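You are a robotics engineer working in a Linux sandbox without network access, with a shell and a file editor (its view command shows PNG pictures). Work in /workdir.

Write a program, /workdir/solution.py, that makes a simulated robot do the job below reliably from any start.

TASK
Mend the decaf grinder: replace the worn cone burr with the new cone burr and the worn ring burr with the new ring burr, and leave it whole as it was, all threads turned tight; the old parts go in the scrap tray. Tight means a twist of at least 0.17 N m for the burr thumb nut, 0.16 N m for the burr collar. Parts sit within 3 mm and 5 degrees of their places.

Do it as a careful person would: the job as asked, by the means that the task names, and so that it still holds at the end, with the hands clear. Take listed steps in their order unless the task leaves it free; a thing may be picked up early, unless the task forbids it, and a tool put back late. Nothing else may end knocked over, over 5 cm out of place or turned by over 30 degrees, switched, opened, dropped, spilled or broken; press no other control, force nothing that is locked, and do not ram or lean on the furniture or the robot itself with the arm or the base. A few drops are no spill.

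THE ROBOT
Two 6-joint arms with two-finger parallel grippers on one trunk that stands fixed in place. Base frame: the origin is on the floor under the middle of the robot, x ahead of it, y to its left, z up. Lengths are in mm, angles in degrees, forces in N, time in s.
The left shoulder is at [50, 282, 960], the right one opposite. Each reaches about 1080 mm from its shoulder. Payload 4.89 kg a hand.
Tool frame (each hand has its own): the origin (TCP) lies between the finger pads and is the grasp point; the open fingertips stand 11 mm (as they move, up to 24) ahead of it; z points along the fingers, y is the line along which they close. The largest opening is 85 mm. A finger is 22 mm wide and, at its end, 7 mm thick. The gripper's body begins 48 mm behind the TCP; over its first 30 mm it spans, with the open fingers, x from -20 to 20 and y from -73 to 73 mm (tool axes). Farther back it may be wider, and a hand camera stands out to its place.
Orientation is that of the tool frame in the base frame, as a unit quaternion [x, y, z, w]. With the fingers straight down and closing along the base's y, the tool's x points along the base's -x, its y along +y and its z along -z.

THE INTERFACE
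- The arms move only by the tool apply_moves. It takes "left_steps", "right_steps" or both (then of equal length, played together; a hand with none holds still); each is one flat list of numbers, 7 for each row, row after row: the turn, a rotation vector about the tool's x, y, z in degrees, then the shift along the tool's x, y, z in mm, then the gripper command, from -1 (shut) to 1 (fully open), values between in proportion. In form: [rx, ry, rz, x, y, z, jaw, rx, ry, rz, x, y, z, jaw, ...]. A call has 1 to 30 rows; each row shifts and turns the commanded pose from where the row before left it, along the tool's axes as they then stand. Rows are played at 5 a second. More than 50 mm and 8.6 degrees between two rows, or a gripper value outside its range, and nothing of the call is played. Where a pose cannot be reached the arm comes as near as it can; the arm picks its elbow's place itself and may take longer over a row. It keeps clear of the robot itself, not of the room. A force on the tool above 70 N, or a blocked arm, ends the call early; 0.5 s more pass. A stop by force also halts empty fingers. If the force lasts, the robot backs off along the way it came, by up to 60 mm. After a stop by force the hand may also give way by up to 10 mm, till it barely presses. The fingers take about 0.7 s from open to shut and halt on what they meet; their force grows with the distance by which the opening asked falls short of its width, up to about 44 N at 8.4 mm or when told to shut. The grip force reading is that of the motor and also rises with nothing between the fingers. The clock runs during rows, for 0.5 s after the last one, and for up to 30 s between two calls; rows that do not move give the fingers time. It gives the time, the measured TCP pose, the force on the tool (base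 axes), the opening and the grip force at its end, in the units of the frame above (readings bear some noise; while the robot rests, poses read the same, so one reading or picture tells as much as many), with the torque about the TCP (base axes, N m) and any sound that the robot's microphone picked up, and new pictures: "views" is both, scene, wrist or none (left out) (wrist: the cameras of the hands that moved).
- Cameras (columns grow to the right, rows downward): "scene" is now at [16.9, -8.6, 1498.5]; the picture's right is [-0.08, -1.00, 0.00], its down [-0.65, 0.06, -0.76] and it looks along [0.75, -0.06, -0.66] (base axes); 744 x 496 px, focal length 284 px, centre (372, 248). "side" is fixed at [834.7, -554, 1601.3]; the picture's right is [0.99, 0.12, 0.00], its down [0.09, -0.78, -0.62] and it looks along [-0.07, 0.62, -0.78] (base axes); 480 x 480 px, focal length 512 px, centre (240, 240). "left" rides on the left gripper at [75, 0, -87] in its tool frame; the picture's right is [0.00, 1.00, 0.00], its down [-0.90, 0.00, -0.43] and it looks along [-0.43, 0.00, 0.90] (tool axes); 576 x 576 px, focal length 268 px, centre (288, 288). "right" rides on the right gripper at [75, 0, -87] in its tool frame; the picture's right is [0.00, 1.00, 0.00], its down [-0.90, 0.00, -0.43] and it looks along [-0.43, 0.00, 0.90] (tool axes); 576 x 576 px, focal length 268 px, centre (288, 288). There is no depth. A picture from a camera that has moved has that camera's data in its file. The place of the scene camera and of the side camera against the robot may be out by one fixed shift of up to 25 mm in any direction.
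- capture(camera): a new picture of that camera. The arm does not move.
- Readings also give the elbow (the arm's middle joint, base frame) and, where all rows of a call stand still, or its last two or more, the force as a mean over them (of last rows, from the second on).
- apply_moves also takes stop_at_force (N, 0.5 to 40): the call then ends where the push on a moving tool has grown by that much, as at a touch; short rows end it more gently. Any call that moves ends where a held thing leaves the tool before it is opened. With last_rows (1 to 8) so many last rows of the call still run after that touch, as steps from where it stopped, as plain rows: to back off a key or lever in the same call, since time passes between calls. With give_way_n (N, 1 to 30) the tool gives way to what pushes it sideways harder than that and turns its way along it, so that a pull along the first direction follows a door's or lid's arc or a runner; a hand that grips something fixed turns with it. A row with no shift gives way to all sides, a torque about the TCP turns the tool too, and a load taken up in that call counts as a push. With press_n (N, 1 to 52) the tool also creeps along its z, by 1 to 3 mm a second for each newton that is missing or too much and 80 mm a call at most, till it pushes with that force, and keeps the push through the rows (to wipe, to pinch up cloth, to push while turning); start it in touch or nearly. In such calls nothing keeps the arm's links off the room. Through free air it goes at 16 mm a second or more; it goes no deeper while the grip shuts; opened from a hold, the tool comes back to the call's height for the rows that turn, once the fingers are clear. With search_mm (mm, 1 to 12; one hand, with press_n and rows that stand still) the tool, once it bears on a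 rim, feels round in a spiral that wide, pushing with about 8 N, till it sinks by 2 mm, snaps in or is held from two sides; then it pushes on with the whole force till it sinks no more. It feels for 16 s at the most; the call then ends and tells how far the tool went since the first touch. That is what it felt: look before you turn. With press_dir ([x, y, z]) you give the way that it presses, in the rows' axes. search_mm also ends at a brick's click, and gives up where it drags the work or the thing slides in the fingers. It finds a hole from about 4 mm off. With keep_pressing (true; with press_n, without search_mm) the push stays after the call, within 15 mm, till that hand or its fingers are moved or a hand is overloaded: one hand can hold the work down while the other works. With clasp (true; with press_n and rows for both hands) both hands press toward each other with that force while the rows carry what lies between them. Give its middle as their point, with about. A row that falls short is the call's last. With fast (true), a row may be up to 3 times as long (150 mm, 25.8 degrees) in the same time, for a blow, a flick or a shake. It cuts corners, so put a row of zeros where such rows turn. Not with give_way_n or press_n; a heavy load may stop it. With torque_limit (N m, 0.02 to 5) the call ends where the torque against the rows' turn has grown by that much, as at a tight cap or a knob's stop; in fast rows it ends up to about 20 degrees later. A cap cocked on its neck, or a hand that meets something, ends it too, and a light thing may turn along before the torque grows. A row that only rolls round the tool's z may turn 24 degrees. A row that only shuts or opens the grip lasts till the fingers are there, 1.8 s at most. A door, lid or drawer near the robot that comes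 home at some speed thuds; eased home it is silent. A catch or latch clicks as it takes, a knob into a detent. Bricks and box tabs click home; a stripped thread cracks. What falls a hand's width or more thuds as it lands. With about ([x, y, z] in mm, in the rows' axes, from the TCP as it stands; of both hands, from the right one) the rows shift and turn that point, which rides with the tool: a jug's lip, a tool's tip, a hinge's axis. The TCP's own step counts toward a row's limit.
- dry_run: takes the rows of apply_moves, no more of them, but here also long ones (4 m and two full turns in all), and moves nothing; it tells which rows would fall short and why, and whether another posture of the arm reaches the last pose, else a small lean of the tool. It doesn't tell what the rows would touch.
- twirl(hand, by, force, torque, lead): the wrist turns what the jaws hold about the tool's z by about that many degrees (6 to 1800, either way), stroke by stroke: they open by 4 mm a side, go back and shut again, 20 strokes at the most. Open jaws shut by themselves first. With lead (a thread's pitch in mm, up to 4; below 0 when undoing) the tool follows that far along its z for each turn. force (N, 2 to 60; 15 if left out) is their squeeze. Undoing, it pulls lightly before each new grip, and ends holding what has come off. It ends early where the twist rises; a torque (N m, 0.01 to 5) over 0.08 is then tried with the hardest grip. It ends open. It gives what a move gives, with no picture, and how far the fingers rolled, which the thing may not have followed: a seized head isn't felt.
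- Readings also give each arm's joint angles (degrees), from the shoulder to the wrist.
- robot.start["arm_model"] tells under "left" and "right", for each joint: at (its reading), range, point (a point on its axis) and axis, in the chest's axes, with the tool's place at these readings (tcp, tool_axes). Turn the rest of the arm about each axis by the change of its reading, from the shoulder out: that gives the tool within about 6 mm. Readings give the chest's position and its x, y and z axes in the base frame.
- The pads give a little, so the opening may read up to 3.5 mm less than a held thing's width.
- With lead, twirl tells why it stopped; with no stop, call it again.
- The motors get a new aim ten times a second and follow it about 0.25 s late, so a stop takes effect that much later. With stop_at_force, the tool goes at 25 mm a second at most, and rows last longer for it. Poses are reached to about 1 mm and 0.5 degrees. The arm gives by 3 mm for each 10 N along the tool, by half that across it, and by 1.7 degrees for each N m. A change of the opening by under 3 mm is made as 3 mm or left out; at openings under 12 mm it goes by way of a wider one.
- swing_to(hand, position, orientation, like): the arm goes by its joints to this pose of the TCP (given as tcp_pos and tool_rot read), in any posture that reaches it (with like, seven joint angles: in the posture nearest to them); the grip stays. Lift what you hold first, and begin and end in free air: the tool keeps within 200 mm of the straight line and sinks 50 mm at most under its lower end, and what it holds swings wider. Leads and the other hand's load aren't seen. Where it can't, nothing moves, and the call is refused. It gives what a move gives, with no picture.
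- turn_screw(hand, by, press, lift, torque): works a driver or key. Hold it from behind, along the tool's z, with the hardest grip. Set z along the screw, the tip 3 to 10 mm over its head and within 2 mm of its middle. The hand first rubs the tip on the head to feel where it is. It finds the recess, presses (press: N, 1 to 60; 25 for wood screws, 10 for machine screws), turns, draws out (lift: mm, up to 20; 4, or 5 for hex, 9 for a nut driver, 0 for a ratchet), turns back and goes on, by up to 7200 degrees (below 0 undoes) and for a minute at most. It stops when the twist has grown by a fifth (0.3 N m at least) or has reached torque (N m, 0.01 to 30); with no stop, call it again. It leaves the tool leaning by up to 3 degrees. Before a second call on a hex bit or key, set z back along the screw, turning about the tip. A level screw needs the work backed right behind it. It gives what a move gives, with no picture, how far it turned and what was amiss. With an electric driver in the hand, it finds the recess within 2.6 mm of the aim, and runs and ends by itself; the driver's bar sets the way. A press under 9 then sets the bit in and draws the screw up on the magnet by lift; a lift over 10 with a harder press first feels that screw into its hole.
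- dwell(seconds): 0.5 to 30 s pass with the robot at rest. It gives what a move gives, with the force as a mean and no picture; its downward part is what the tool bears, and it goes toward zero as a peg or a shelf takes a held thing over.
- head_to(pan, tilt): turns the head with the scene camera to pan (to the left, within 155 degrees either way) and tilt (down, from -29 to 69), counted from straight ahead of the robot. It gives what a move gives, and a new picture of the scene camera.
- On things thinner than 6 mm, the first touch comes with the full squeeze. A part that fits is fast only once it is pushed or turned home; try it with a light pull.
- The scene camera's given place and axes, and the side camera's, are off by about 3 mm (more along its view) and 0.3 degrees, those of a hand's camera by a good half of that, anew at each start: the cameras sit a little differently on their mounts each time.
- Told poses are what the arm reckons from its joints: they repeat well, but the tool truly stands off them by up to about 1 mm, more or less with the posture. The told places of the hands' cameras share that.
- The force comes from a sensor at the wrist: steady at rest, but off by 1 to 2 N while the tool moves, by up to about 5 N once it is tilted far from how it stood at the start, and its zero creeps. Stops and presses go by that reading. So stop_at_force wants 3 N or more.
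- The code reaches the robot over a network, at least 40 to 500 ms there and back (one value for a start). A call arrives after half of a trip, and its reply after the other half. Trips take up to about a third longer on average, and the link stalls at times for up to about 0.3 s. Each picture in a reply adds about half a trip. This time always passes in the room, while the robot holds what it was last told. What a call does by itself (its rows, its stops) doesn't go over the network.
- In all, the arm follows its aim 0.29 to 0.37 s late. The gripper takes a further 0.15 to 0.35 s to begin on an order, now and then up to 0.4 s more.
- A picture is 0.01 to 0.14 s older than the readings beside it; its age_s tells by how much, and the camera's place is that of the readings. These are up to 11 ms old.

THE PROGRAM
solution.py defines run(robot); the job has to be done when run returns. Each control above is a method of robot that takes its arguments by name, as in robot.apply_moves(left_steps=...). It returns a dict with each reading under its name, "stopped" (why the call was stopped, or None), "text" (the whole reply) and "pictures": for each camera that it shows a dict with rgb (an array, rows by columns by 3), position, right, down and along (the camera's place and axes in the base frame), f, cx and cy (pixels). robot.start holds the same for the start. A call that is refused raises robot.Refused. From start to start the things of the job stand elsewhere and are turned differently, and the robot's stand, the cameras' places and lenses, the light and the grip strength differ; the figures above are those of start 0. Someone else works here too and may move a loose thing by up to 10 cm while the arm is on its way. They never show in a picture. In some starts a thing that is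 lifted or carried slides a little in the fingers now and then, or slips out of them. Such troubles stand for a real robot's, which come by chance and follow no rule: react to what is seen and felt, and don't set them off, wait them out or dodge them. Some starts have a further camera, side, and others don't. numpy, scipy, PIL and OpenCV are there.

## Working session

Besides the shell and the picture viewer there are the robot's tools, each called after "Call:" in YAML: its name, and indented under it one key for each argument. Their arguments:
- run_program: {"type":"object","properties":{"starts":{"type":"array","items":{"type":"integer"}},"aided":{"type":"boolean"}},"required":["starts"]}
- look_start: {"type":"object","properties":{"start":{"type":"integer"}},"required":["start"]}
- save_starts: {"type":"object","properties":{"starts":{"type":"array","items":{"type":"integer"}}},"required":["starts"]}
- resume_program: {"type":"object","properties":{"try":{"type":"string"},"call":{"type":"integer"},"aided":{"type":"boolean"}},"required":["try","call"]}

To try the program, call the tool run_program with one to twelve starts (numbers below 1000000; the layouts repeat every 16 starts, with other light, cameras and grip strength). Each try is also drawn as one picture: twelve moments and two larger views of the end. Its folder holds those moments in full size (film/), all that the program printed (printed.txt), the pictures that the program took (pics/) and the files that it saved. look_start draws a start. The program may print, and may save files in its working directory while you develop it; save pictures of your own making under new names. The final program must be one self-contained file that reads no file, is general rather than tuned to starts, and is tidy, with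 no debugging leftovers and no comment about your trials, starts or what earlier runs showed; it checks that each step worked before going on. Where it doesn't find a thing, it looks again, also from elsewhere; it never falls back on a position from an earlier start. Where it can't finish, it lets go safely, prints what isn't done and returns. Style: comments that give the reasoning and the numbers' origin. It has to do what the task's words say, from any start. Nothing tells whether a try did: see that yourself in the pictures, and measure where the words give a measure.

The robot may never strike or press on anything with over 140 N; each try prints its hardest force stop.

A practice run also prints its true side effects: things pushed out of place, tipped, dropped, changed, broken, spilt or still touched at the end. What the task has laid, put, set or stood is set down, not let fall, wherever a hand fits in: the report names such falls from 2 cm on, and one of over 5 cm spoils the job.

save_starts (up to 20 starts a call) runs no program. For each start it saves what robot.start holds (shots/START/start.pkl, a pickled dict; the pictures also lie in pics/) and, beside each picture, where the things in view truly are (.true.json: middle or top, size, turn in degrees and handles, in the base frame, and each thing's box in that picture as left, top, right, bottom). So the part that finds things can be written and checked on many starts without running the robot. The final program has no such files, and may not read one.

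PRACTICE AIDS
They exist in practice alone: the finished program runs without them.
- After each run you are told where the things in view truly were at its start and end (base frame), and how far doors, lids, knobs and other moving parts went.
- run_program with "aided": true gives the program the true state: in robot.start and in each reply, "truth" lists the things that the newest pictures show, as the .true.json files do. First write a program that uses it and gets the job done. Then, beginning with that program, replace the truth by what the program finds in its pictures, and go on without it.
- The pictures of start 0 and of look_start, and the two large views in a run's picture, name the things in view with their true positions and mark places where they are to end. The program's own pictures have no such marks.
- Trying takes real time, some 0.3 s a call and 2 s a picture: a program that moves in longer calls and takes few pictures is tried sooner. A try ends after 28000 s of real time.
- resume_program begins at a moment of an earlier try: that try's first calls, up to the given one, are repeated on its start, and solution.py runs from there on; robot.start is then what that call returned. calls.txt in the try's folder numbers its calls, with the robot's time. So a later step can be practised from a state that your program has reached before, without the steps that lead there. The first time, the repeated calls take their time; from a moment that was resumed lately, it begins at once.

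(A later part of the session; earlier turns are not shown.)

```bash
cd /workdir; ls; wc -l src/*; cat build.sh
```

```text
backup
build.sh
dev
pics
runs
shots
show_truth.py
solution.py
src
start0
   17 src/00_head.py
  183 src/10_arm.py
  293 src/20_vision.py
  220 src/30_things.py
  357 src/40_bench.py
  341 src/50_look.py
  313 src/60_work.py
   42 src/90_run.py
 1766 total
#!/bin/bash
# build.sh [dev [state.pkl]]
cd /workdir
python - "$@" <<'PY'
import sys,glob
s='\n'.join(open(f).read() for f in sorted(glob.glob('src/*.py'))).replace('\n\n\n\n','\n\n\n')
if len(sys.argv)>1:
    h=open('dev/hooks.py').read()
    if len(sys.argv)>2: h=h.replace('_RESUME = None',f'_RESUME = "/workdir/{sys.argv[2]}"')
    import os
    if os.environ.get('X'): h=h.replace('#EXTRA',open(os.environ['X']).read())
    s+=h
open('solution.py','w').write(s)
compile(s,'solution.py','exec')
PY
```

```bash
cd /workdir; cat src/00_head* src/10_arm*
```

```text
"""Changes both burrs of the decaf grinder.

The order is the leaflet's: collar off, worn ring out, nut off, worn cone out, then
new cone, nut, new ring, collar. Everything is found by fitting the parts' outlines
to the hand cameras' pictures. One hand does all the work on the grinder; the other
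only fetches or clears away what that hand can't reach.
"""

import copy
import functools
import itertools

import cv2
import numpy as np
from scipy import ndimage
from scipy.spatial.transform import Rotation


# ---------------------------------------------------------------- geometry

UP = np.array([0.0, 0.0, 1.0])
FLIP = np.diag([-1.0, 1.0, -1.0])        # fingers straight down, closing along y


def unit(v):
    v = np.asarray(v, float)
    return v / max(np.linalg.norm(v), 1e-12)


def turn(axis, degrees):
    return cv2.Rodrigues(unit(axis) * np.radians(degrees))[0]


def wrap(degrees, period=360.0):
    return (degrees + period / 2) % period - period / 2


def heading(degrees):
    return np.array([np.cos(np.radians(degrees)), np.sin(np.radians(degrees)), 0.0])


def tilt_to(axis):
    """The shortest rotation that takes UP to axis."""
    c = np.cross(UP, axis)
    if np.linalg.norm(c) < 1e-9:
        return np.eye(3) if axis[2] > 0 else turn([1, 0, 0], 180)
    return turn(c, np.degrees(np.arctan2(np.linalg.norm(c), axis[2])))


def angle_between(a, b):
    return float(np.degrees(np.arccos(np.clip(np.dot(unit(a), unit(b)), -1, 1))))


def down(yaw=0.0, lean=0.0):
    """Tool pointing down. At yaw 0 the camera is on the robot's side; a lean
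    swings the fingers away from the camera's side, about the closing line."""
    return turn(UP, yaw) @ FLIP @ turn([0, 1, 0], -lean)


def yaw_of(R):
    flat = tilt_to(-R[:, 2]).T @ R
    return float(np.degrees(np.arctan2(-flat[1, 0], -flat[0, 0])))


def tip_ahead(width):
    """How far the fingertips stand ahead of the TCP: each swings on a 57.5 mm
    link, which gives the stated 11 mm when open and 24 mm when nearly shut."""
    return np.sqrt(57.5 ** 2 - (37.0 - (85.4 - width) / 2) ** 2) - 33.0


class Trouble(Exception):
    """A step did not work and can't be put right."""


class Setback(Trouble):
    """A step did not work, but a new look and a new try may mend that."""


# ---------------------------------------------------------------- the arms

class Arm:
    """One hand: its readings, its reach and its plain moves."""

    def __init__(self, link, name):
        self.link, self.name = link, name
        start = link.reading
        joints = start["arm_model"][name]
        point, axis = np.array(joints["point"]), np.array(joints["axis"])
        self.base = point[0] + start["chest position"]
        self.side = 1.0 if name == "left" else -1.0
        across = axis[1]

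        def in_plane(v):
            return np.linalg.norm(v - across * (v @ across))

        self.offset = abs((point[5] - point[0]) @ across)
        self.length = in_plane(point[3] - point[1]) + in_plane(point[4] - point[3])
        self.wrist = abs((point[6] - point[5]) @ axis[5])
        self.tool = abs((joints["tcp"] - point[5]) @ axis[6])
        self.opening, self.load, self.parked = self.width, None, False
        self.rest = np.array([560.0, 380.0 * self.side, 1080.0])    # high, and out of the other's way
        self.camera = HandCamera()

    pos = property(lambda self: np.array(self.link.reading[self.name + "_tcp_pos"], float))
    rot = property(lambda self: Rotation.from_quat(self.link.reading[self.name + "_tool_rot"]).as_matrix())
    width = property(lambda self: self.link.reading[self.name + "_grip_width"])
    force = property(lambda self: np.array(self.link.reading[self.name + "_ft_force"], float))
    twist = property(lambda self: self.link.reading[self.name + "_torque"][2])

    def bearing(self, p):
        """The direction of the arm's plane when its wrist is over p."""
        d = p[:2] - self.base[:2]
        inward = np.arcsin(min(1.0, self.offset / np.linalg.norm(d)))
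        return float(np.degrees(np.arctan2(d[1], d[0]) + self.side * inward))

    def wrist_at(self, p, R):
        """The middles of the last two joint housings, and the direction of the arm's plane."""
        last = p - self.tool * R[:, 2]
        ahead = heading(self.bearing(last))
        x, y, z = R[:, 2]
        link = unit((x * ahead[0] + y * ahead[1]) * UP - z * ahead)
        return last, last - self.wrist * link, ahead

    def spare_reach(self, p, R):
        """How many mm the arm is short of full stretch at this pose."""
        _, wrist, ahead = self.wrist_at(p, R)
        return self.length - np.hypot((wrist - self.base) @ ahead, wrist[2] - self.base[2])

    def body(self, p, R, width):
        """Points on the hand and on the wrist's housings, which are some 110 mm thick. Those
        far behind the fingers are less well known, and are taken to hang a little lower."""
        last, wrist, ahead = self.wrist_at(p, R)
        forearm = wrist + self.side * self.offset * np.array([-ahead[1], ahead[0], 0.0])
        hand = hand_points(round(width))
        hand = p + hand @ R.T + np.clip((hand[:, 2:] + 30) / 10, -6, 0) * UP
        return np.concatenate([hand] + [c + 55 * BALL for c in (last, wrist, forearm)])

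    def roll(self, p, R):
        """About the last joint's angle, which may be 175 degrees either way."""
        return wrap(yaw_of(R) - self.bearing(p - self.tool * R[:, 2]))

    def between(self, a, b, mm, degrees):
        """Poses from a to b. The yaw goes the way round that the wrist allows."""
        (p0, R0), (p1, R1) = a, b
        y0, y1 = (self.roll(p, R) + self.bearing(p - self.tool * R[:, 2]) for p, R in (a, b))
        swing = angle_between(R0[:, 2], R1[:, 2]) + abs(y1 - y0)
        n = int(max(1, np.ceil(np.linalg.norm(p1 - p0) / mm), np.ceil(swing / degrees)))
        return [(p0 + (p1 - p0) * t,
                 tilt_to(-unit(R0[:, 2] * (1 - t) + R1[:, 2] * t)) @ down(y0 + (y1 - y0) * t))
                for t in np.arange(1, n + 1) / n]

    def play(self, rows, **options):
        """Plays rows of turn and shift; returns why it stopped, or None."""
        jaw = float(np.clip(self.opening / 42.5 - 1, -1, 1))
        for i in range(0, len(rows), 30):
            steps = [float(v) for row in rows[i:i + 30] for v in (*row, jaw)]
            stopped = self.link.call("apply_moves", **{self.name + "_steps": steps}, **options)["stopped"]
            if stopped:
                return stopped
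        return None

    def follow(self, poses, mm=30.0, **options):
        """Moves through the poses in straight lines, mm to a row."""
        rows, here = [], (self.pos, self.rot)
        for pose in poses:
            for p, R in self.between(here, pose, mm, 7.5):
                rows.append([*Rotation.from_matrix(here[1].T @ R).as_rotvec(degrees=True),
                             *(here[1].T @ (p - here[0]))])
                here = (p, R)
        if "stop_at_force" not in options:
            rows.append([0] * 6)         # lets the arm catch up before it is read
        return self.play(rows, **options)

    def settle(self, p, R, within=0.25):
        """Takes out the millimetre or so by which a long move misses."""
        for _ in range(5):
            off = Rotation.from_matrix(self.rot.T @ R).magnitude()
            if np.linalg.norm(self.pos - p) < within and np.degrees(off) < within:
                break
            self.follow([(p, R)])

    def jaws(self, opening):
        self.opening = opening
        self.play([[0] * 6])
        return self.width

    def picture(self):
        picture = self.link.call("capture", camera=self.name)["pictures"][self.name]
        return View(picture, self.camera, self.pos, self.rot, self.width)


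class Link:
    """The robot and its newest readings."""

    def __init__(self, robot):
        self.robot, self.reading = robot, dict(robot.start)

    def call(self, control, **arguments):
        self.reading.update(getattr(self.robot, control)(**arguments))
        return self.reading
```

```bash
cd /workdir; cat src/20_vision.py src/30_things.py
```

```text
# ---------------------------------------------------------------- seeing

class HandCamera:
    """What is known of the error in a hand camera's told pose: a shift (mm) and
    a turn (degrees) in the tool's axes, and how sure each is."""

    def __init__(self):
        self.reset()

    def reset(self):
        self.error = np.zeros(6)
        self.sureness = np.diag([1 / 1.5] * 3 + [1 / 0.17] * 3) ** 2    # as the robot's notes state


def sample(image, uv):
    """Bilinear reading of an image at points of any array shape."""
    flat = np.nan_to_num(uv).reshape(-1, 2).astype(np.float32)
    n = len(flat)
    rows = -(-n // 1024)
    flat = np.resize(flat, (rows, 1024, 2))
    got = cv2.remap(image, flat[..., 0], flat[..., 1], cv2.INTER_LINEAR, borderMode=cv2.BORDER_CONSTANT)
    return got.reshape(rows * 1024, -1)[:n].reshape(uv.shape[:-1] + image.shape[2:])


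class View:
    """A hand camera's picture, with its edges worked out."""

    def __init__(self, picture, camera, tcp, tool, width):
        self.camera, self.tcp, self.tool = camera, tcp, tool
        self.told = np.array(picture["position"], float)
        self.axes = np.array([picture[k] for k in ("right", "down", "along")], float)
        self.f = picture["f"]
        self.middle = np.array([picture["cx"], picture["cy"]]) - 0.5
        self.rgb = np.asarray(picture["rgb"], np.float32)
        smooth = cv2.GaussianBlur(self.rgb, (0, 0), 0.8)
        self.slope = np.dstack([cv2.Sobel(smooth, cv2.CV_32F, *d, scale=1 / 8) for d in ((1, 0), (0, 1))])
        # Slopes count against the local brightness, so that an edge weighs the same in shadow.
        self.light = cv2.GaussianBlur(self.rgb.mean(2), (0, 0), 2.0) + 15
        gx, gy = (self.slope[..., i:i + 3] / self.light[..., None] for i in (0, 3))
        xx, yy, xy = (gx * gx).mean(2), (gy * gy).mean(2), (gx * gy).mean(2)
        hand = [*hand_blocks(width)[:6], block((-33, 33), (-30, 30), (-64, -65))]
        self.free = self.unmasked([tcp + corners @ tool.T for corners in hand])
        # Edge direction as a doubled angle: 1 along a clear edge, 0 on average in grain or clutter.
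        self.grain = np.dstack([xx - yy, 2 * xy]) * (self.free / (xx + yy + 0.015 ** 2))[..., None]

    def pose(self, error=None):
        error = self.camera.error if error is None else error
        twist = Rotation.from_rotvec(self.tool @ np.radians(error[3:])).as_matrix()
        return self.told + self.tool @ error[:3], self.axes @ twist.T

    eye = property(lambda self: self.pose()[0])

    def from_tool(self):
        """The same view in the tool's own frame, for what the hand holds."""
        own = copy.copy(self)
        own.told, own.axes = (self.told - self.tcp) @ self.tool, self.axes @ self.tool
        own.tcp, own.tool = np.zeros(3), np.eye(3)
        return own

    def project(self, points, error=None):
        eye, axes = self.pose(error)
        d = (points - eye) @ axes.T
        return self.middle + self.f * d[..., :2] / np.maximum(d[..., 2:], 1.0)

    def on_level(self, uv, z):
        """Where the rays through these pixels meet the level z."""
        eye, axes = self.pose()
        uv = np.asarray(uv, float)
        ray = np.concatenate([(uv - self.middle) / self.f, np.ones(uv.shape[:-1] + (1,))], -1) @ axes
        return eye + ray * (z - eye[2]) / np.minimum(ray[..., 2:], -1e-3)

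    def unmasked(self, solids):
        """1 where none of these solids, each given by its corners, is in the way."""
        free = np.ones(self.rgb.shape[:2], np.float32)
        free[:2], free[-2:], free[:, :2], free[:, -2:] = 0, 0, 0, 0
        for corners in solids:
            cv2.fillConvexPoly(free, cv2.convexHull(np.round(self.project(corners)).astype(np.int32)), 0)
        return cv2.erode(free, np.ones((5, 5), np.uint8))

    def behind(self, solids):
        """The same view, for things that these solids would hide."""
        other = copy.copy(self)
        other.free = self.free * self.unmasked(solids)
        other.grain = self.grain * other.free[..., None]
        return other

    def shows(self, point):
        return sample(self.free, self.project(point[None]))[0] > 0.5

    def normals(self, points, tangents):
        uv = self.project(points)
        along = self.project(points + 0.1 * tangents) - uv
        along /= np.maximum(np.linalg.norm(along, axis=-1, keepdims=True), 1e-9)
        return uv, np.stack([-along[..., 1], along[..., 0]], -1)

    def agreement(self, points, tangents, shifts):
        """For each shift of an outline: how well the picture's edges run along it
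        (sum over its points), and how many of its points can be seen."""
        _, n = self.normals(points, tangents)
        doubled = np.stack([n[:, 0] ** 2 - n[:, 1] ** 2, 2 * n[:, 0] * n[:, 1]], -1).astype(np.float32)
        uv = self.project(points + shifts[:, None])
        return (sample(self.grain, uv) * doubled).sum((1, 2)), sample(self.free, uv).sum(1)

    def nearest_edges(self, points, tangents, reach):
        """For each point of an outline: the edge across it within reach pixels,
        the edge's normal, and a weight that is 0 where there is none."""
        uv, n = self.normals(points, tangents)
        steps = np.arange(-reach - 0.5, reach + 0.75, 0.5)
        line = uv[:, None] + steps[:, None] * n[:, None]
        gx, gy = sample(self.slope[..., :3].copy(), line), sample(self.slope[..., 3:].copy(), line)
        nx, ny = n[:, 0, None, None], n[:, 1, None, None]
        across = np.sqrt(((gx * nx + gy * ny) ** 2).mean(2))
        along = np.sqrt(((gx * ny - gy * nx) ** 2).mean(2))
        a, b, c = across[:, :-2], across[:, 1:-1], across[:, 2:]
        peak = (b >= a) & (b > c) & (b > 1.7 * along[:, 1:-1])
        merit = np.where(peak, np.sqrt(b), 0) * np.exp(-(steps[1:-1] / reach) ** 2)
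        i, k = np.arange(len(uv)), merit.argmax(1)
        a, b, c = a[i, k], b[i, k], c[i, k]
        offset = steps[k + 1] + 0.25 * np.clip((a - c) / np.minimum(a - 2 * b + c, -1e-6), -1, 1)
        contrast = (b / (sample(self.light, uv) + 1)) ** 2
        weight = (merit[i, k] > 0) * contrast / (contrast + 0.025 ** 2) * (sample(self.free, uv) > 0.99)
        return uv + offset[:, None] * n, n, weight


def block(x, y, z):
    return np.array([[a, b, c] for a in x for b in y for c in z], float)


def hand_blocks(width):
    """The hand as boxes in the tool's axes: pads, finger links, knuckles, body,
    and last the wrist and the camera."""
    tip, half = tip_ahead(width), width / 2
    blocks = []
    for s in (-1, 1):
        blocks += [block((-11, 11), (s * half, s * (half + 7)), (tip, tip - 38)),
                   block((-8, 8), (s * (half + 7), s * (half + 14)), (tip - 6, tip - 38)),
                   block((-19, 19), (s * (half + 4), s * (half + 31)), (tip - 37, -48))]
    return blocks + [block((-20, 20), (-half - 31, half + 31), (-48, -78)),
                     block((-38, 38), (-38, 38), (-62, -78)),
                     block((-42, 42), (-42, 42), (-78, -300)),
                     block((42, 103), (-24, 24), (-74, -125))]


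@functools.lru_cache(maxsize=None)
def hand_points(width):
    """Points on the faces of those boxes, closest at the fingertips."""
    faces = []
    for corners in hand_blocks(width):
        low, high = corners.min(0), corners.max(0)
        spacing = 5 + max(0, -high[2]) / 6
        points = block(*(np.linspace(a, b, int((b - a) / spacing) + 2) for a, b in zip(low, high)))
        faces.append(points[((points == low) | (points == high)).any(1)])
    return np.concatenate(faces)


BALL = np.array([unit(v) for v in block(*[(-1, 0, 1)] * 3) if v.any()])


def circle(radius, z, count=48):
    a = np.arange(count) * 2 * np.pi / count
    return (np.stack([radius * np.cos(a), radius * np.sin(a), np.full(count, z)], -1),
            np.stack([-np.sin(a), np.cos(a), np.zeros(count)], -1))


def line(a, b, count):
    a, b = np.array(a, float), np.array(b, float)
    return a + (b - a) * ((np.arange(count) + 0.5) / count)[:, None], np.tile(unit(b - a), (count, 1))


def joined(pieces):
    return np.concatenate([p for p, _ in pieces]), np.concatenate([t for _, t in pieces])


class Shape:
    """A turned part. Its profile is (radius, height) from its foot up; bores are
    the radii of the hole at its foot and its top."""

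    def __init__(self, profile, bores):
        self.profile, self.bores = np.array(profile, float), bores
        self.radius, self.height = self.profile[:, 0].max(), self.profile[-1, 1]

    def inside(self, points, margin=0.0):
        r, z = np.hypot(points[..., 0], points[..., 1]), points[..., 2]
        return ((z > -margin) & (z < self.height + margin)
                & (r < np.interp(z, self.profile[:, 1], self.profile[:, 0]) + margin))

    def outline(self, eye):
        """The edges seen from eye, both in the part's own axes: rims and flanks."""
        pieces = [circle(self.profile[-1, 0], self.height), circle(self.bores[1], self.height, 36),
                  circle(*self.profile[0], 36), circle(self.bores[0], 0.0, 24)]
        far, toward = np.hypot(*eye[:2]), np.degrees(np.arctan2(eye[1], eye[0]))
        for (r0, z0), (r1, z1) in zip(self.profile, self.profile[1:]):
            if z1 - z0 < 1:
                pieces.append(circle(*max((r0, z0), (r1, z1)), 36))
                continue
            cosine = (r0 + (r1 - r0) * (eye[2] - z0) / (z1 - z0)) / max(far, 1e-6)
            for s in (-1, 1) if abs(cosine) < 1 else ():
                out = heading(toward + s * np.degrees(np.arccos(cosine)))
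                pieces.append(line(r0 * out + z0 * UP, r1 * out + z1 * UP, int((z1 - z0) / 3) + 1))
        points, tangents = joined(pieces)
        rays = (eye - points) / np.linalg.norm(eye - points, axis=1, keepdims=True)
        hidden = self.inside(points[:, None] + np.arange(1.0, 40.0, 1.5)[:, None] * rays[:, None], -0.3).any(1)
        return points[~hidden], tangents[~hidden]


def grid(half, step):
    """Level shifts on a square or oblong grid, as an array of rows by columns."""
    x, y = (np.arange(-int(h / step), int(h / step) + 1) * step for h in np.broadcast_to(half, 2))
    return np.stack([*np.meshgrid(x, y, indexing="ij"), np.zeros((len(x), len(y)))], -1)


def scan(outline, foot, R, views, shifts, slack=0):
    """The mean agreement of an outline with the views at each shift of a grid.
    Each view may be out by slack cells."""
    total, count = 0.0, 0.0
    for view in views:
        own, tangents = outline(R.T @ (view.eye - foot))
        if len(own):
            got, seen = (a.reshape(shifts.shape[:2]) for a in
                         view.agreement(foot + own @ R.T, tangents @ R.T, shifts.reshape(-1, 3)))
            total = total + ndimage.maximum_filter(got / len(own), 2 * slack + 1)
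            count = count + seen / len(own)
    return total / np.maximum(count, 0.8) + np.zeros(shifts.shape[:2])


def best_shift(outline, foot, R, views, half, step):
    shifts = grid(half, step)
    score = scan(outline, foot, R, views, shifts)
    at = np.unravel_index(score.argmax(), score.shape)
    return foot + shifts[at], float(score[at])


def fit(outline, foot, R, views, loose=(5, 5, 1, 1, 1, 0), reaches=(4, 3, 2, 2, 1.5), learn=False):
    """Moves a thing till its outline lies on the edges in the views.

    foot and R are its pose; loose says how far that may be out: along and about
    the base axes, in mm and degrees. With learn, the camera's error is fitted
    too and kept. Returns the pose and the share of the outline that is met."""
    camera = views[0].camera
    prior = np.zeros((12, 12))
    prior[:6, :6] = np.diag(1 / np.maximum(loose, 1e-3) ** 2)
    prior[6:, 6:] = camera.sureness if learn else np.eye(6) * 1e6
    x, known = np.zeros(12), camera.error.copy()

    def posed(x):
        return foot + x[:3], Rotation.from_rotvec(np.radians(x[3:6])).as_matrix() @ R

    for reach in reaches:
        normal, pull, met, seen = prior.copy(), -prior @ x, 0.0, 0.0
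        p, Q = posed(x)
        for view in views:
            own, tangents = outline(Q.T @ (view.eye - p))
            if not len(own):
                continue
            edge, n, weight = view.nearest_edges(p + own @ Q.T, tangents @ Q.T, reach)

            def misses(x):
                p, Q = posed(x)
                error = known + x[6:] if view.camera is camera else None
                return ((edge - view.project(p + own @ Q.T, error)) * n).sum(1)

            miss = misses(x)
            J = np.stack([(miss - misses(x + 0.01 * e)) / 0.01 for e in np.eye(12)[:12 if learn else 6]], 1)
            J = np.pad(J, ((0, 0), (0, 12 - J.shape[1])))
            met += (weight * (np.abs(miss) < 1.0)).sum()
            seen += sample(view.free, edge).sum()
            weight = weight / (1 + (2.5 * miss / reach) ** 2)
            normal += J.T @ (J * weight[:, None])
            pull += J.T @ (weight * miss)
        x += np.linalg.solve(normal, pull)
        if learn:
            camera.error = known + x[6:]
    if learn:
        camera.sureness = np.linalg.inv(np.linalg.inv(normal)[6:, 6:])
    return (*posed(x), met / max(seen, 20.0))


def calibrate(outline, foot, views):
    """Learns a camera's error from views of one upright thing of known height, with
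    the wrist rolled differently: the error turns with the hand, the thing does not."""
    camera, level = views[0].camera, np.eye(3)
    rows, seems = [np.eye(5)[2:] * 0.2], [np.zeros(3)]
    for view in views:
        seen = best_shift(outline, foot, level, [view], 12, 0.4)[0]
        ray = seen + outline(view.eye - seen)[0].mean(0) - view.eye
        rows.append(np.hstack([np.eye(2), np.outer(ray[:2] / ray[2], view.tool[2]) - view.tool[:2]]))
        seems.append(seen[:2])
    x = np.linalg.lstsq(np.vstack(rows), np.concatenate(seems), rcond=None)[0]
    camera.error[:3] += x[2:]
    foot, _, met = fit(outline, np.array([*x[:2], foot[2]]), level, views, (5, 5, 0.2, 0, 0, 0),
                       (3, 2, 2, 1.5, 1.5), learn=True)
    return foot, met

# ---------------------------------------------------------------- the things
# All sizes are in mm, measured on pictures of the parts. Heights on the grinder
# count from the board that it stands on.

CONE = Shape([(14.3, 0), (14.3, 3), (9.1, 18), (9.1, 26)], (5.3, 5.3))
RING = Shape([(22.8, 0), (22.8, 24)], (15.5, 18.85))
NUT = Shape([(8.7, 0), (8.7, 4.4), (12.75, 4.5), (12.6, 13.5), (12.05, 15)], (4.45, 4.45))
COLLAR = Shape([(29.7, 0), (29.8, 26.2), (23.8, 26.3), (23.8, 38)], (27.0, 20.5))

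BOARD = np.array([255.0, 580.0])
BOARD_THICK = 12.0
TRAY = np.array([110.0, 130.0])
TRAY_RIM, TRAY_FLOOR = 25.0, 4.0
BODY = np.array([110.0, 120.0])          # the slots lie along its first side
BODY_TOP = 70.0
BURR_SEAT, COLLAR_SEAT, NUT_SEAT = 76.0, 78.0, 102.0
HOLDER_TOP, SHAFT_TOP, NUT_TOP = 86.0, 114.0, 117.0
FLANGE, HOLDER, SHAFT = 36.0, 27.0, 5.0  # radii
TAB_OUT, TAB_TOP = 26.0, 18.0            # the ring's two tabs lie along its x


def rectangle(size, z, corner, spacing):
    """The straight parts of a level rectangle with rounded corners."""
    a, b = np.asarray(size) / 2
    return [piece for s in (-1, 1) for piece in (
        line([s * a, corner - b, z], [s * a, b - corner, z], int(2 * b / spacing)),
        line([corner - a, s * b, z], [a - corner, s * b, z], int(2 * a / spacing)))]


def tray_outline(eye):
    return joined(rectangle(TRAY, TRAY_RIM, 14, 4))


def nut_outline(eye):
    """The nut's top as it shows against the dark collar, its knurl included."""
    return joined([circle(12.4, NUT.height), circle(NUT.bores[1], NUT.height, 36)])


def head_outline(eye):
    """The nut's and the collar's top rims, on the whole grinder."""
    top = COLLAR_SEAT + COLLAR.height
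    return joined([circle(12.4, NUT_TOP), circle(NUT.bores[1], NUT_TOP, 16),
                   circle(COLLAR.profile[-1, 0], top), circle(COLLAR.bores[1], top)])


def body_outline(eye, rounding=14.0):
    """The skyline of the grinder's rounded body, and the top of its chute."""
    half = np.array([*BODY / 2, BODY_TOP / 2 - 2]) - rounding
    middle, axes = (BODY_TOP / 2 + 2) * UP, np.eye(3)
    pieces = [line([-12, -76, 45], [12, -76, 45], 10)] + [line([x, -76, 45], [x, -66, 45], 8) for x in (-12, 12)]
    for k in range(3):
        for s, t in ((1, 1), (1, -1), (-1, 1), (-1, -1)):
            a, b = s * axes[k - 1], t * axes[k - 2]
            edge = middle + (a + b) * half
            to_eye = np.array([(eye - edge) @ a, (eye - edge) @ b])
            for sign in (-1, 1) if np.linalg.norm(to_eye) > rounding else ():
                angle = np.arctan2(to_eye[1], to_eye[0]) + sign * np.arccos(rounding / np.linalg.norm(to_eye))
                if np.cos(angle) > 0 and np.sin(angle) > 0:
                    at = edge + rounding * (np.cos(angle) * a + np.sin(angle) * b)
                    pieces.append(line(at - 0.9 * half * axes[k], at + 0.9 * half * axes[k], int(half[k] / 2)))
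    points, tangents = joined(pieces)
    rays = points[:, None] + np.linspace(0.01, 0.7, 70)[:, None] * (eye - points)[:, None]
    hidden = COLLAR.inside(rays - COLLAR_SEAT * UP, 3.0) | (np.abs(rays - middle) < half + rounding / 2).all(-1)
    return points[~hidden.any(1)], tangents[~hidden.any(1)]


def colour_spots(view, colour, least):
    """The pixels of each patch of brass or red in a view."""
    r, g, b = np.moveaxis(cv2.GaussianBlur(view.rgb, (0, 0), 1.0) + 4, 2, 0)
    mask = {"brass": (g > 1.45 * b) & (r > 1.05 * g) & (r < 1.75 * g) & (r > 45),
            "red": (r > 1.9 * g) & (g < 1.45 * b) & (r > 45)}[colour] & (view.free > 0)
    count, labels, stats, _ = cv2.connectedComponentsWithStats(mask.astype(np.uint8))
    return [np.argwhere(labels == i)[:, ::-1] for i in range(1, count) if stats[i, 4] >= least]


def find_grinder(views):
    """The foot of the grinder's axis. The leaflet shows brass nuts too, but only
    the real one has round, level rims of the right size in every view."""
    best, foot = 0.0, None
    for view in views:
        spots = [s for s in colour_spots(view, "brass", 40) if len(s) < 2 * np.prod(np.ptp(s, axis=0)) and len(s) < 3000]
        for spot in spots:
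            distance = 2 * NUT.radius * view.f / np.ptp(spot, axis=0).max()
            ray = unit(view.on_level(spot.mean(0), view.eye[2] - 100) - view.eye)
            for far in np.arange(0.6, 1.5, 0.015) * distance:
                at, shifts = view.eye + far * ray - NUT_TOP * UP, grid(4, 1.0)
                score = np.mean([scan(head_outline, at, np.eye(3), [v], shifts).max() for v in views])
                if score > best:
                    best, foot = score, at
    return foot, best


def best_turn(outline, foot, yaws, views, half, step, slack=0, allowed=None):
    """The place, yaw and agreement at which an upright outline suits best."""
    best, shifts = (foot, 0.0, -1.0), grid(half, step)
    for yaw in yaws:
        score = scan(outline, foot, turn(UP, yaw), views, shifts, slack)
        if allowed:
            score = np.where(allowed(foot + shifts, yaw), score, -1.0)
        at = np.unravel_index(score.argmax(), score.shape)
        if score[at] > best[2]:
            best = (foot + shifts[at], float(yaw), float(score[at]))
    return best


def find_tray(views, level):
    best = (None, 0.0, 0.0)
    for view in views:
        for spot in colour_spots(view, "red", 1500):
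            flat = view.on_level(spot, level + TRAY_RIM)[:, :2].astype(np.float32)
            middle, size, yaw = cv2.minAreaRect(flat)
            if min(size) > 50 and max(size) < 190:
                yaws = [yaw + a + b for a in (0, 90) for b in range(-8, 9, 2)]
                found = best_turn(tray_outline, np.array([*middle, level]), yaws, views, 30, 1.5, 1)
                best = max(best, found, key=lambda f: f[2])
    return best


def find_board(views, grinder, tray):
    """The board's middle, yaw and score. It carries the grinder and the tray, and
    along all four sides it is less blue than the table beside it."""
    step, best = 2.0, (None, 0.0, -1.0)
    shifts, (a, b) = grid((260, 520), step), np.round(BOARD / 2 / step).astype(int)
    blues = [np.dstack([np.log(cv2.GaussianBlur(v.rgb[..., 2], (0, 0), 0.8) + 10), v.free]) for v in views]
    for yaw in np.arange(-15, 15.1, 0.5):
        places = (grinder + tray) / 2 + shifts @ turn(UP, yaw).T
        flat = np.array([sample(blue, v.project(places)) for blue, v in zip(blues, views)])
        sides = []
        for k, across, along in ((0, a, b), (1, b, a)):
            ahead, behind = np.roll(flat, -1, k + 1), np.roll(flat, 1, k + 1)
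            seen = np.minimum(ahead[..., 1], behind[..., 1]) > 0.99
            rise = (np.tanh((ahead - behind)[..., 0] / 0.05) * seen).sum(0) / np.maximum(seen.sum(0), 1)
            rise = ndimage.uniform_filter1d(rise, 2 * along - 15, axis=1 - k, mode="constant")
            sides += [np.roll(ndimage.maximum_filter1d(s * rise, 2, axis=k), -s * across, k) for s in (-1, 1)]
        score = np.mean(sides, axis=0)
        for p in (grinder, tray):
            score[(np.abs((p - places) @ turn(UP, yaw))[..., :2] > BOARD / 2 - 30).any(-1)] = -1
        at = np.unravel_index(score.argmax(), score.shape)
        best = max(best, (places[at], float(yaw), float(score[at])), key=lambda f: f[2])
    # Soft shade beside the board widens that step; the sharp edges then fix its place.
    middle, yaw, _ = best_turn(lambda eye: joined(rectangle(BOARD, 0.0, 15, 8)), best[0],
                               best[1] + np.arange(-2, 2.1, 0.25), views, (6, 20), 1.0, 1)
    return middle, yaw, best[2]


def resting(shape, axis):
    """How far above its support a part's middle is, with its axis this way."""
    r, z = shape.profile.T
    return -((z - shape.height / 2) * axis[2] - r * np.hypot(*axis[:2])).min()


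def all_round(tilts, density):
    """Axes with these tilts, toward all sides; about density of them for a level one."""
    axes = []
    for tilt in np.radians(tilts):
        count = 1 if np.sin(tilt) < 0.01 else int(density * np.sin(tilt)) + 4
        axes += [np.cos(tilt) * UP + np.sin(tilt) * heading(a) for a in np.arange(count) * 360 / count]
    return axes


def busy_places(views, places, step):
    """For a grid of places: how much they show edges of all directions, as a part
    does and as bare board, a shadow's edge or the board's rim do not."""
    total, count = 0.0, 0.0
    for view in views:
        uv = view.project(places)
        grain = sample(view.grain, uv)
        layers = np.dstack([grain, np.linalg.norm(grain, axis=-1), sample(view.free, uv)])
        soft = ndimage.gaussian_filter(layers, (8 / step, 8 / step, 0))
        total = total + soft[..., 2] - np.linalg.norm(soft[..., :2], axis=-1)
        count = count + soft[..., 3]
    return total / np.maximum(count, 1.0)


def lay(shape, support, R):
    """The foot of a part with these axes that rests on the point support."""
    return support + resting(shape, R[:, 2]) * UP - R[:, 2] * shape.height / 2


def guess_poses(shape, axes, views, support, half, step, vacant):
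    """For each axis, the (agreement, foot, R) of a part that rests near support with its middle
    in a vacant place; the best first. They count by the two views that show it best: it may
    be hidden in others."""
    guesses, shifts = [], grid(half, step)
    views = [v for v in views if any(v.shows(p) for p in support + shape.height / 2 * UP + half * BALL * [1, 1, 0])]
    for axis in axes if views else ():
        R = tilt_to(axis)
        foot = lay(shape, support, R)
        scores = np.sort([scan(shape.outline, foot, R, [v], shifts, 1) for v in views], axis=0)
        score = ndimage.gaussian_filter(scores[-2:].mean(0), 0.5) * vacant(foot + axis * shape.height / 2 + shifts)
        at = np.unravel_index(score.argmax(), score.shape)
        guesses.append((float(score[at]), foot + shifts[at], R))
    return sorted(guesses, key=lambda g: -g[0])


def find_tabs(foot, R, views):
    """R, spun about the ring's axis till the tabs lie along its x, and how many times
    better that spin suits than any other. All else on the ring looks the same from one
    degree to the next; a tab is a patch 14 degrees wide that differs from both sides."""
    section = np.array([(r, TAB_TOP) for r in np.linspace(24, TAB_OUT, 8)]
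                       + [(TAB_OUT, z) for z in np.arange(1, TAB_TOP, 1.5)])
    own = section[:, :1, None] * circle(1.0, 0.0, 360)[0] + section[:, 1:, None] * UP
    total, count = 0.0, 0.0
    for view in views:
        eye, uv = R.T @ (view.eye - foot), view.project(foot + own @ R.T)
        rays = own[:, :, None] + np.linspace(0.02, 0.3, 20)[:, None] * (eye - own)[:, :, None]
        seen = ~RING.inside(rays, 0.7).any(-1) & (sample(view.free, uv) > 0.99)
        seen = seen & np.roll(seen, 11, 1) & np.roll(seen, -11, 1)
        grey = np.log(sample(cv2.GaussianBlur(view.rgb.mean(2), (0, 0), 0.6), uv) + 15)
        soft = ndimage.uniform_filter1d(grey, 5, axis=1, mode="wrap")
        patch = np.maximum((soft - np.roll(soft, 13, 1)) * (soft - np.roll(soft, -13, 1)), 0)
        step = np.abs(np.roll(grey, 2, 1) - np.roll(grey, -2, 1))
        signs = np.minimum(np.sqrt([patch, np.roll(step, 7, 1) * np.roll(step, -7, 1)]), 0.25).sum(0)
        total, count = total + (signs * seen).sum(0), count + seen.sum(0)
    score = (total[:180] + total[180:]) / np.maximum(count[:180] + count[180:], 12)
    score = ndimage.gaussian_filter1d(score, 2, mode="wrap")
    spin = score.argmax()
    rival = score[np.abs(wrap(np.arange(180) - spin, 180)) > 22].max()
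    return R @ turn(UP, spin), score[spin] / max(rival, 1e-3)
```

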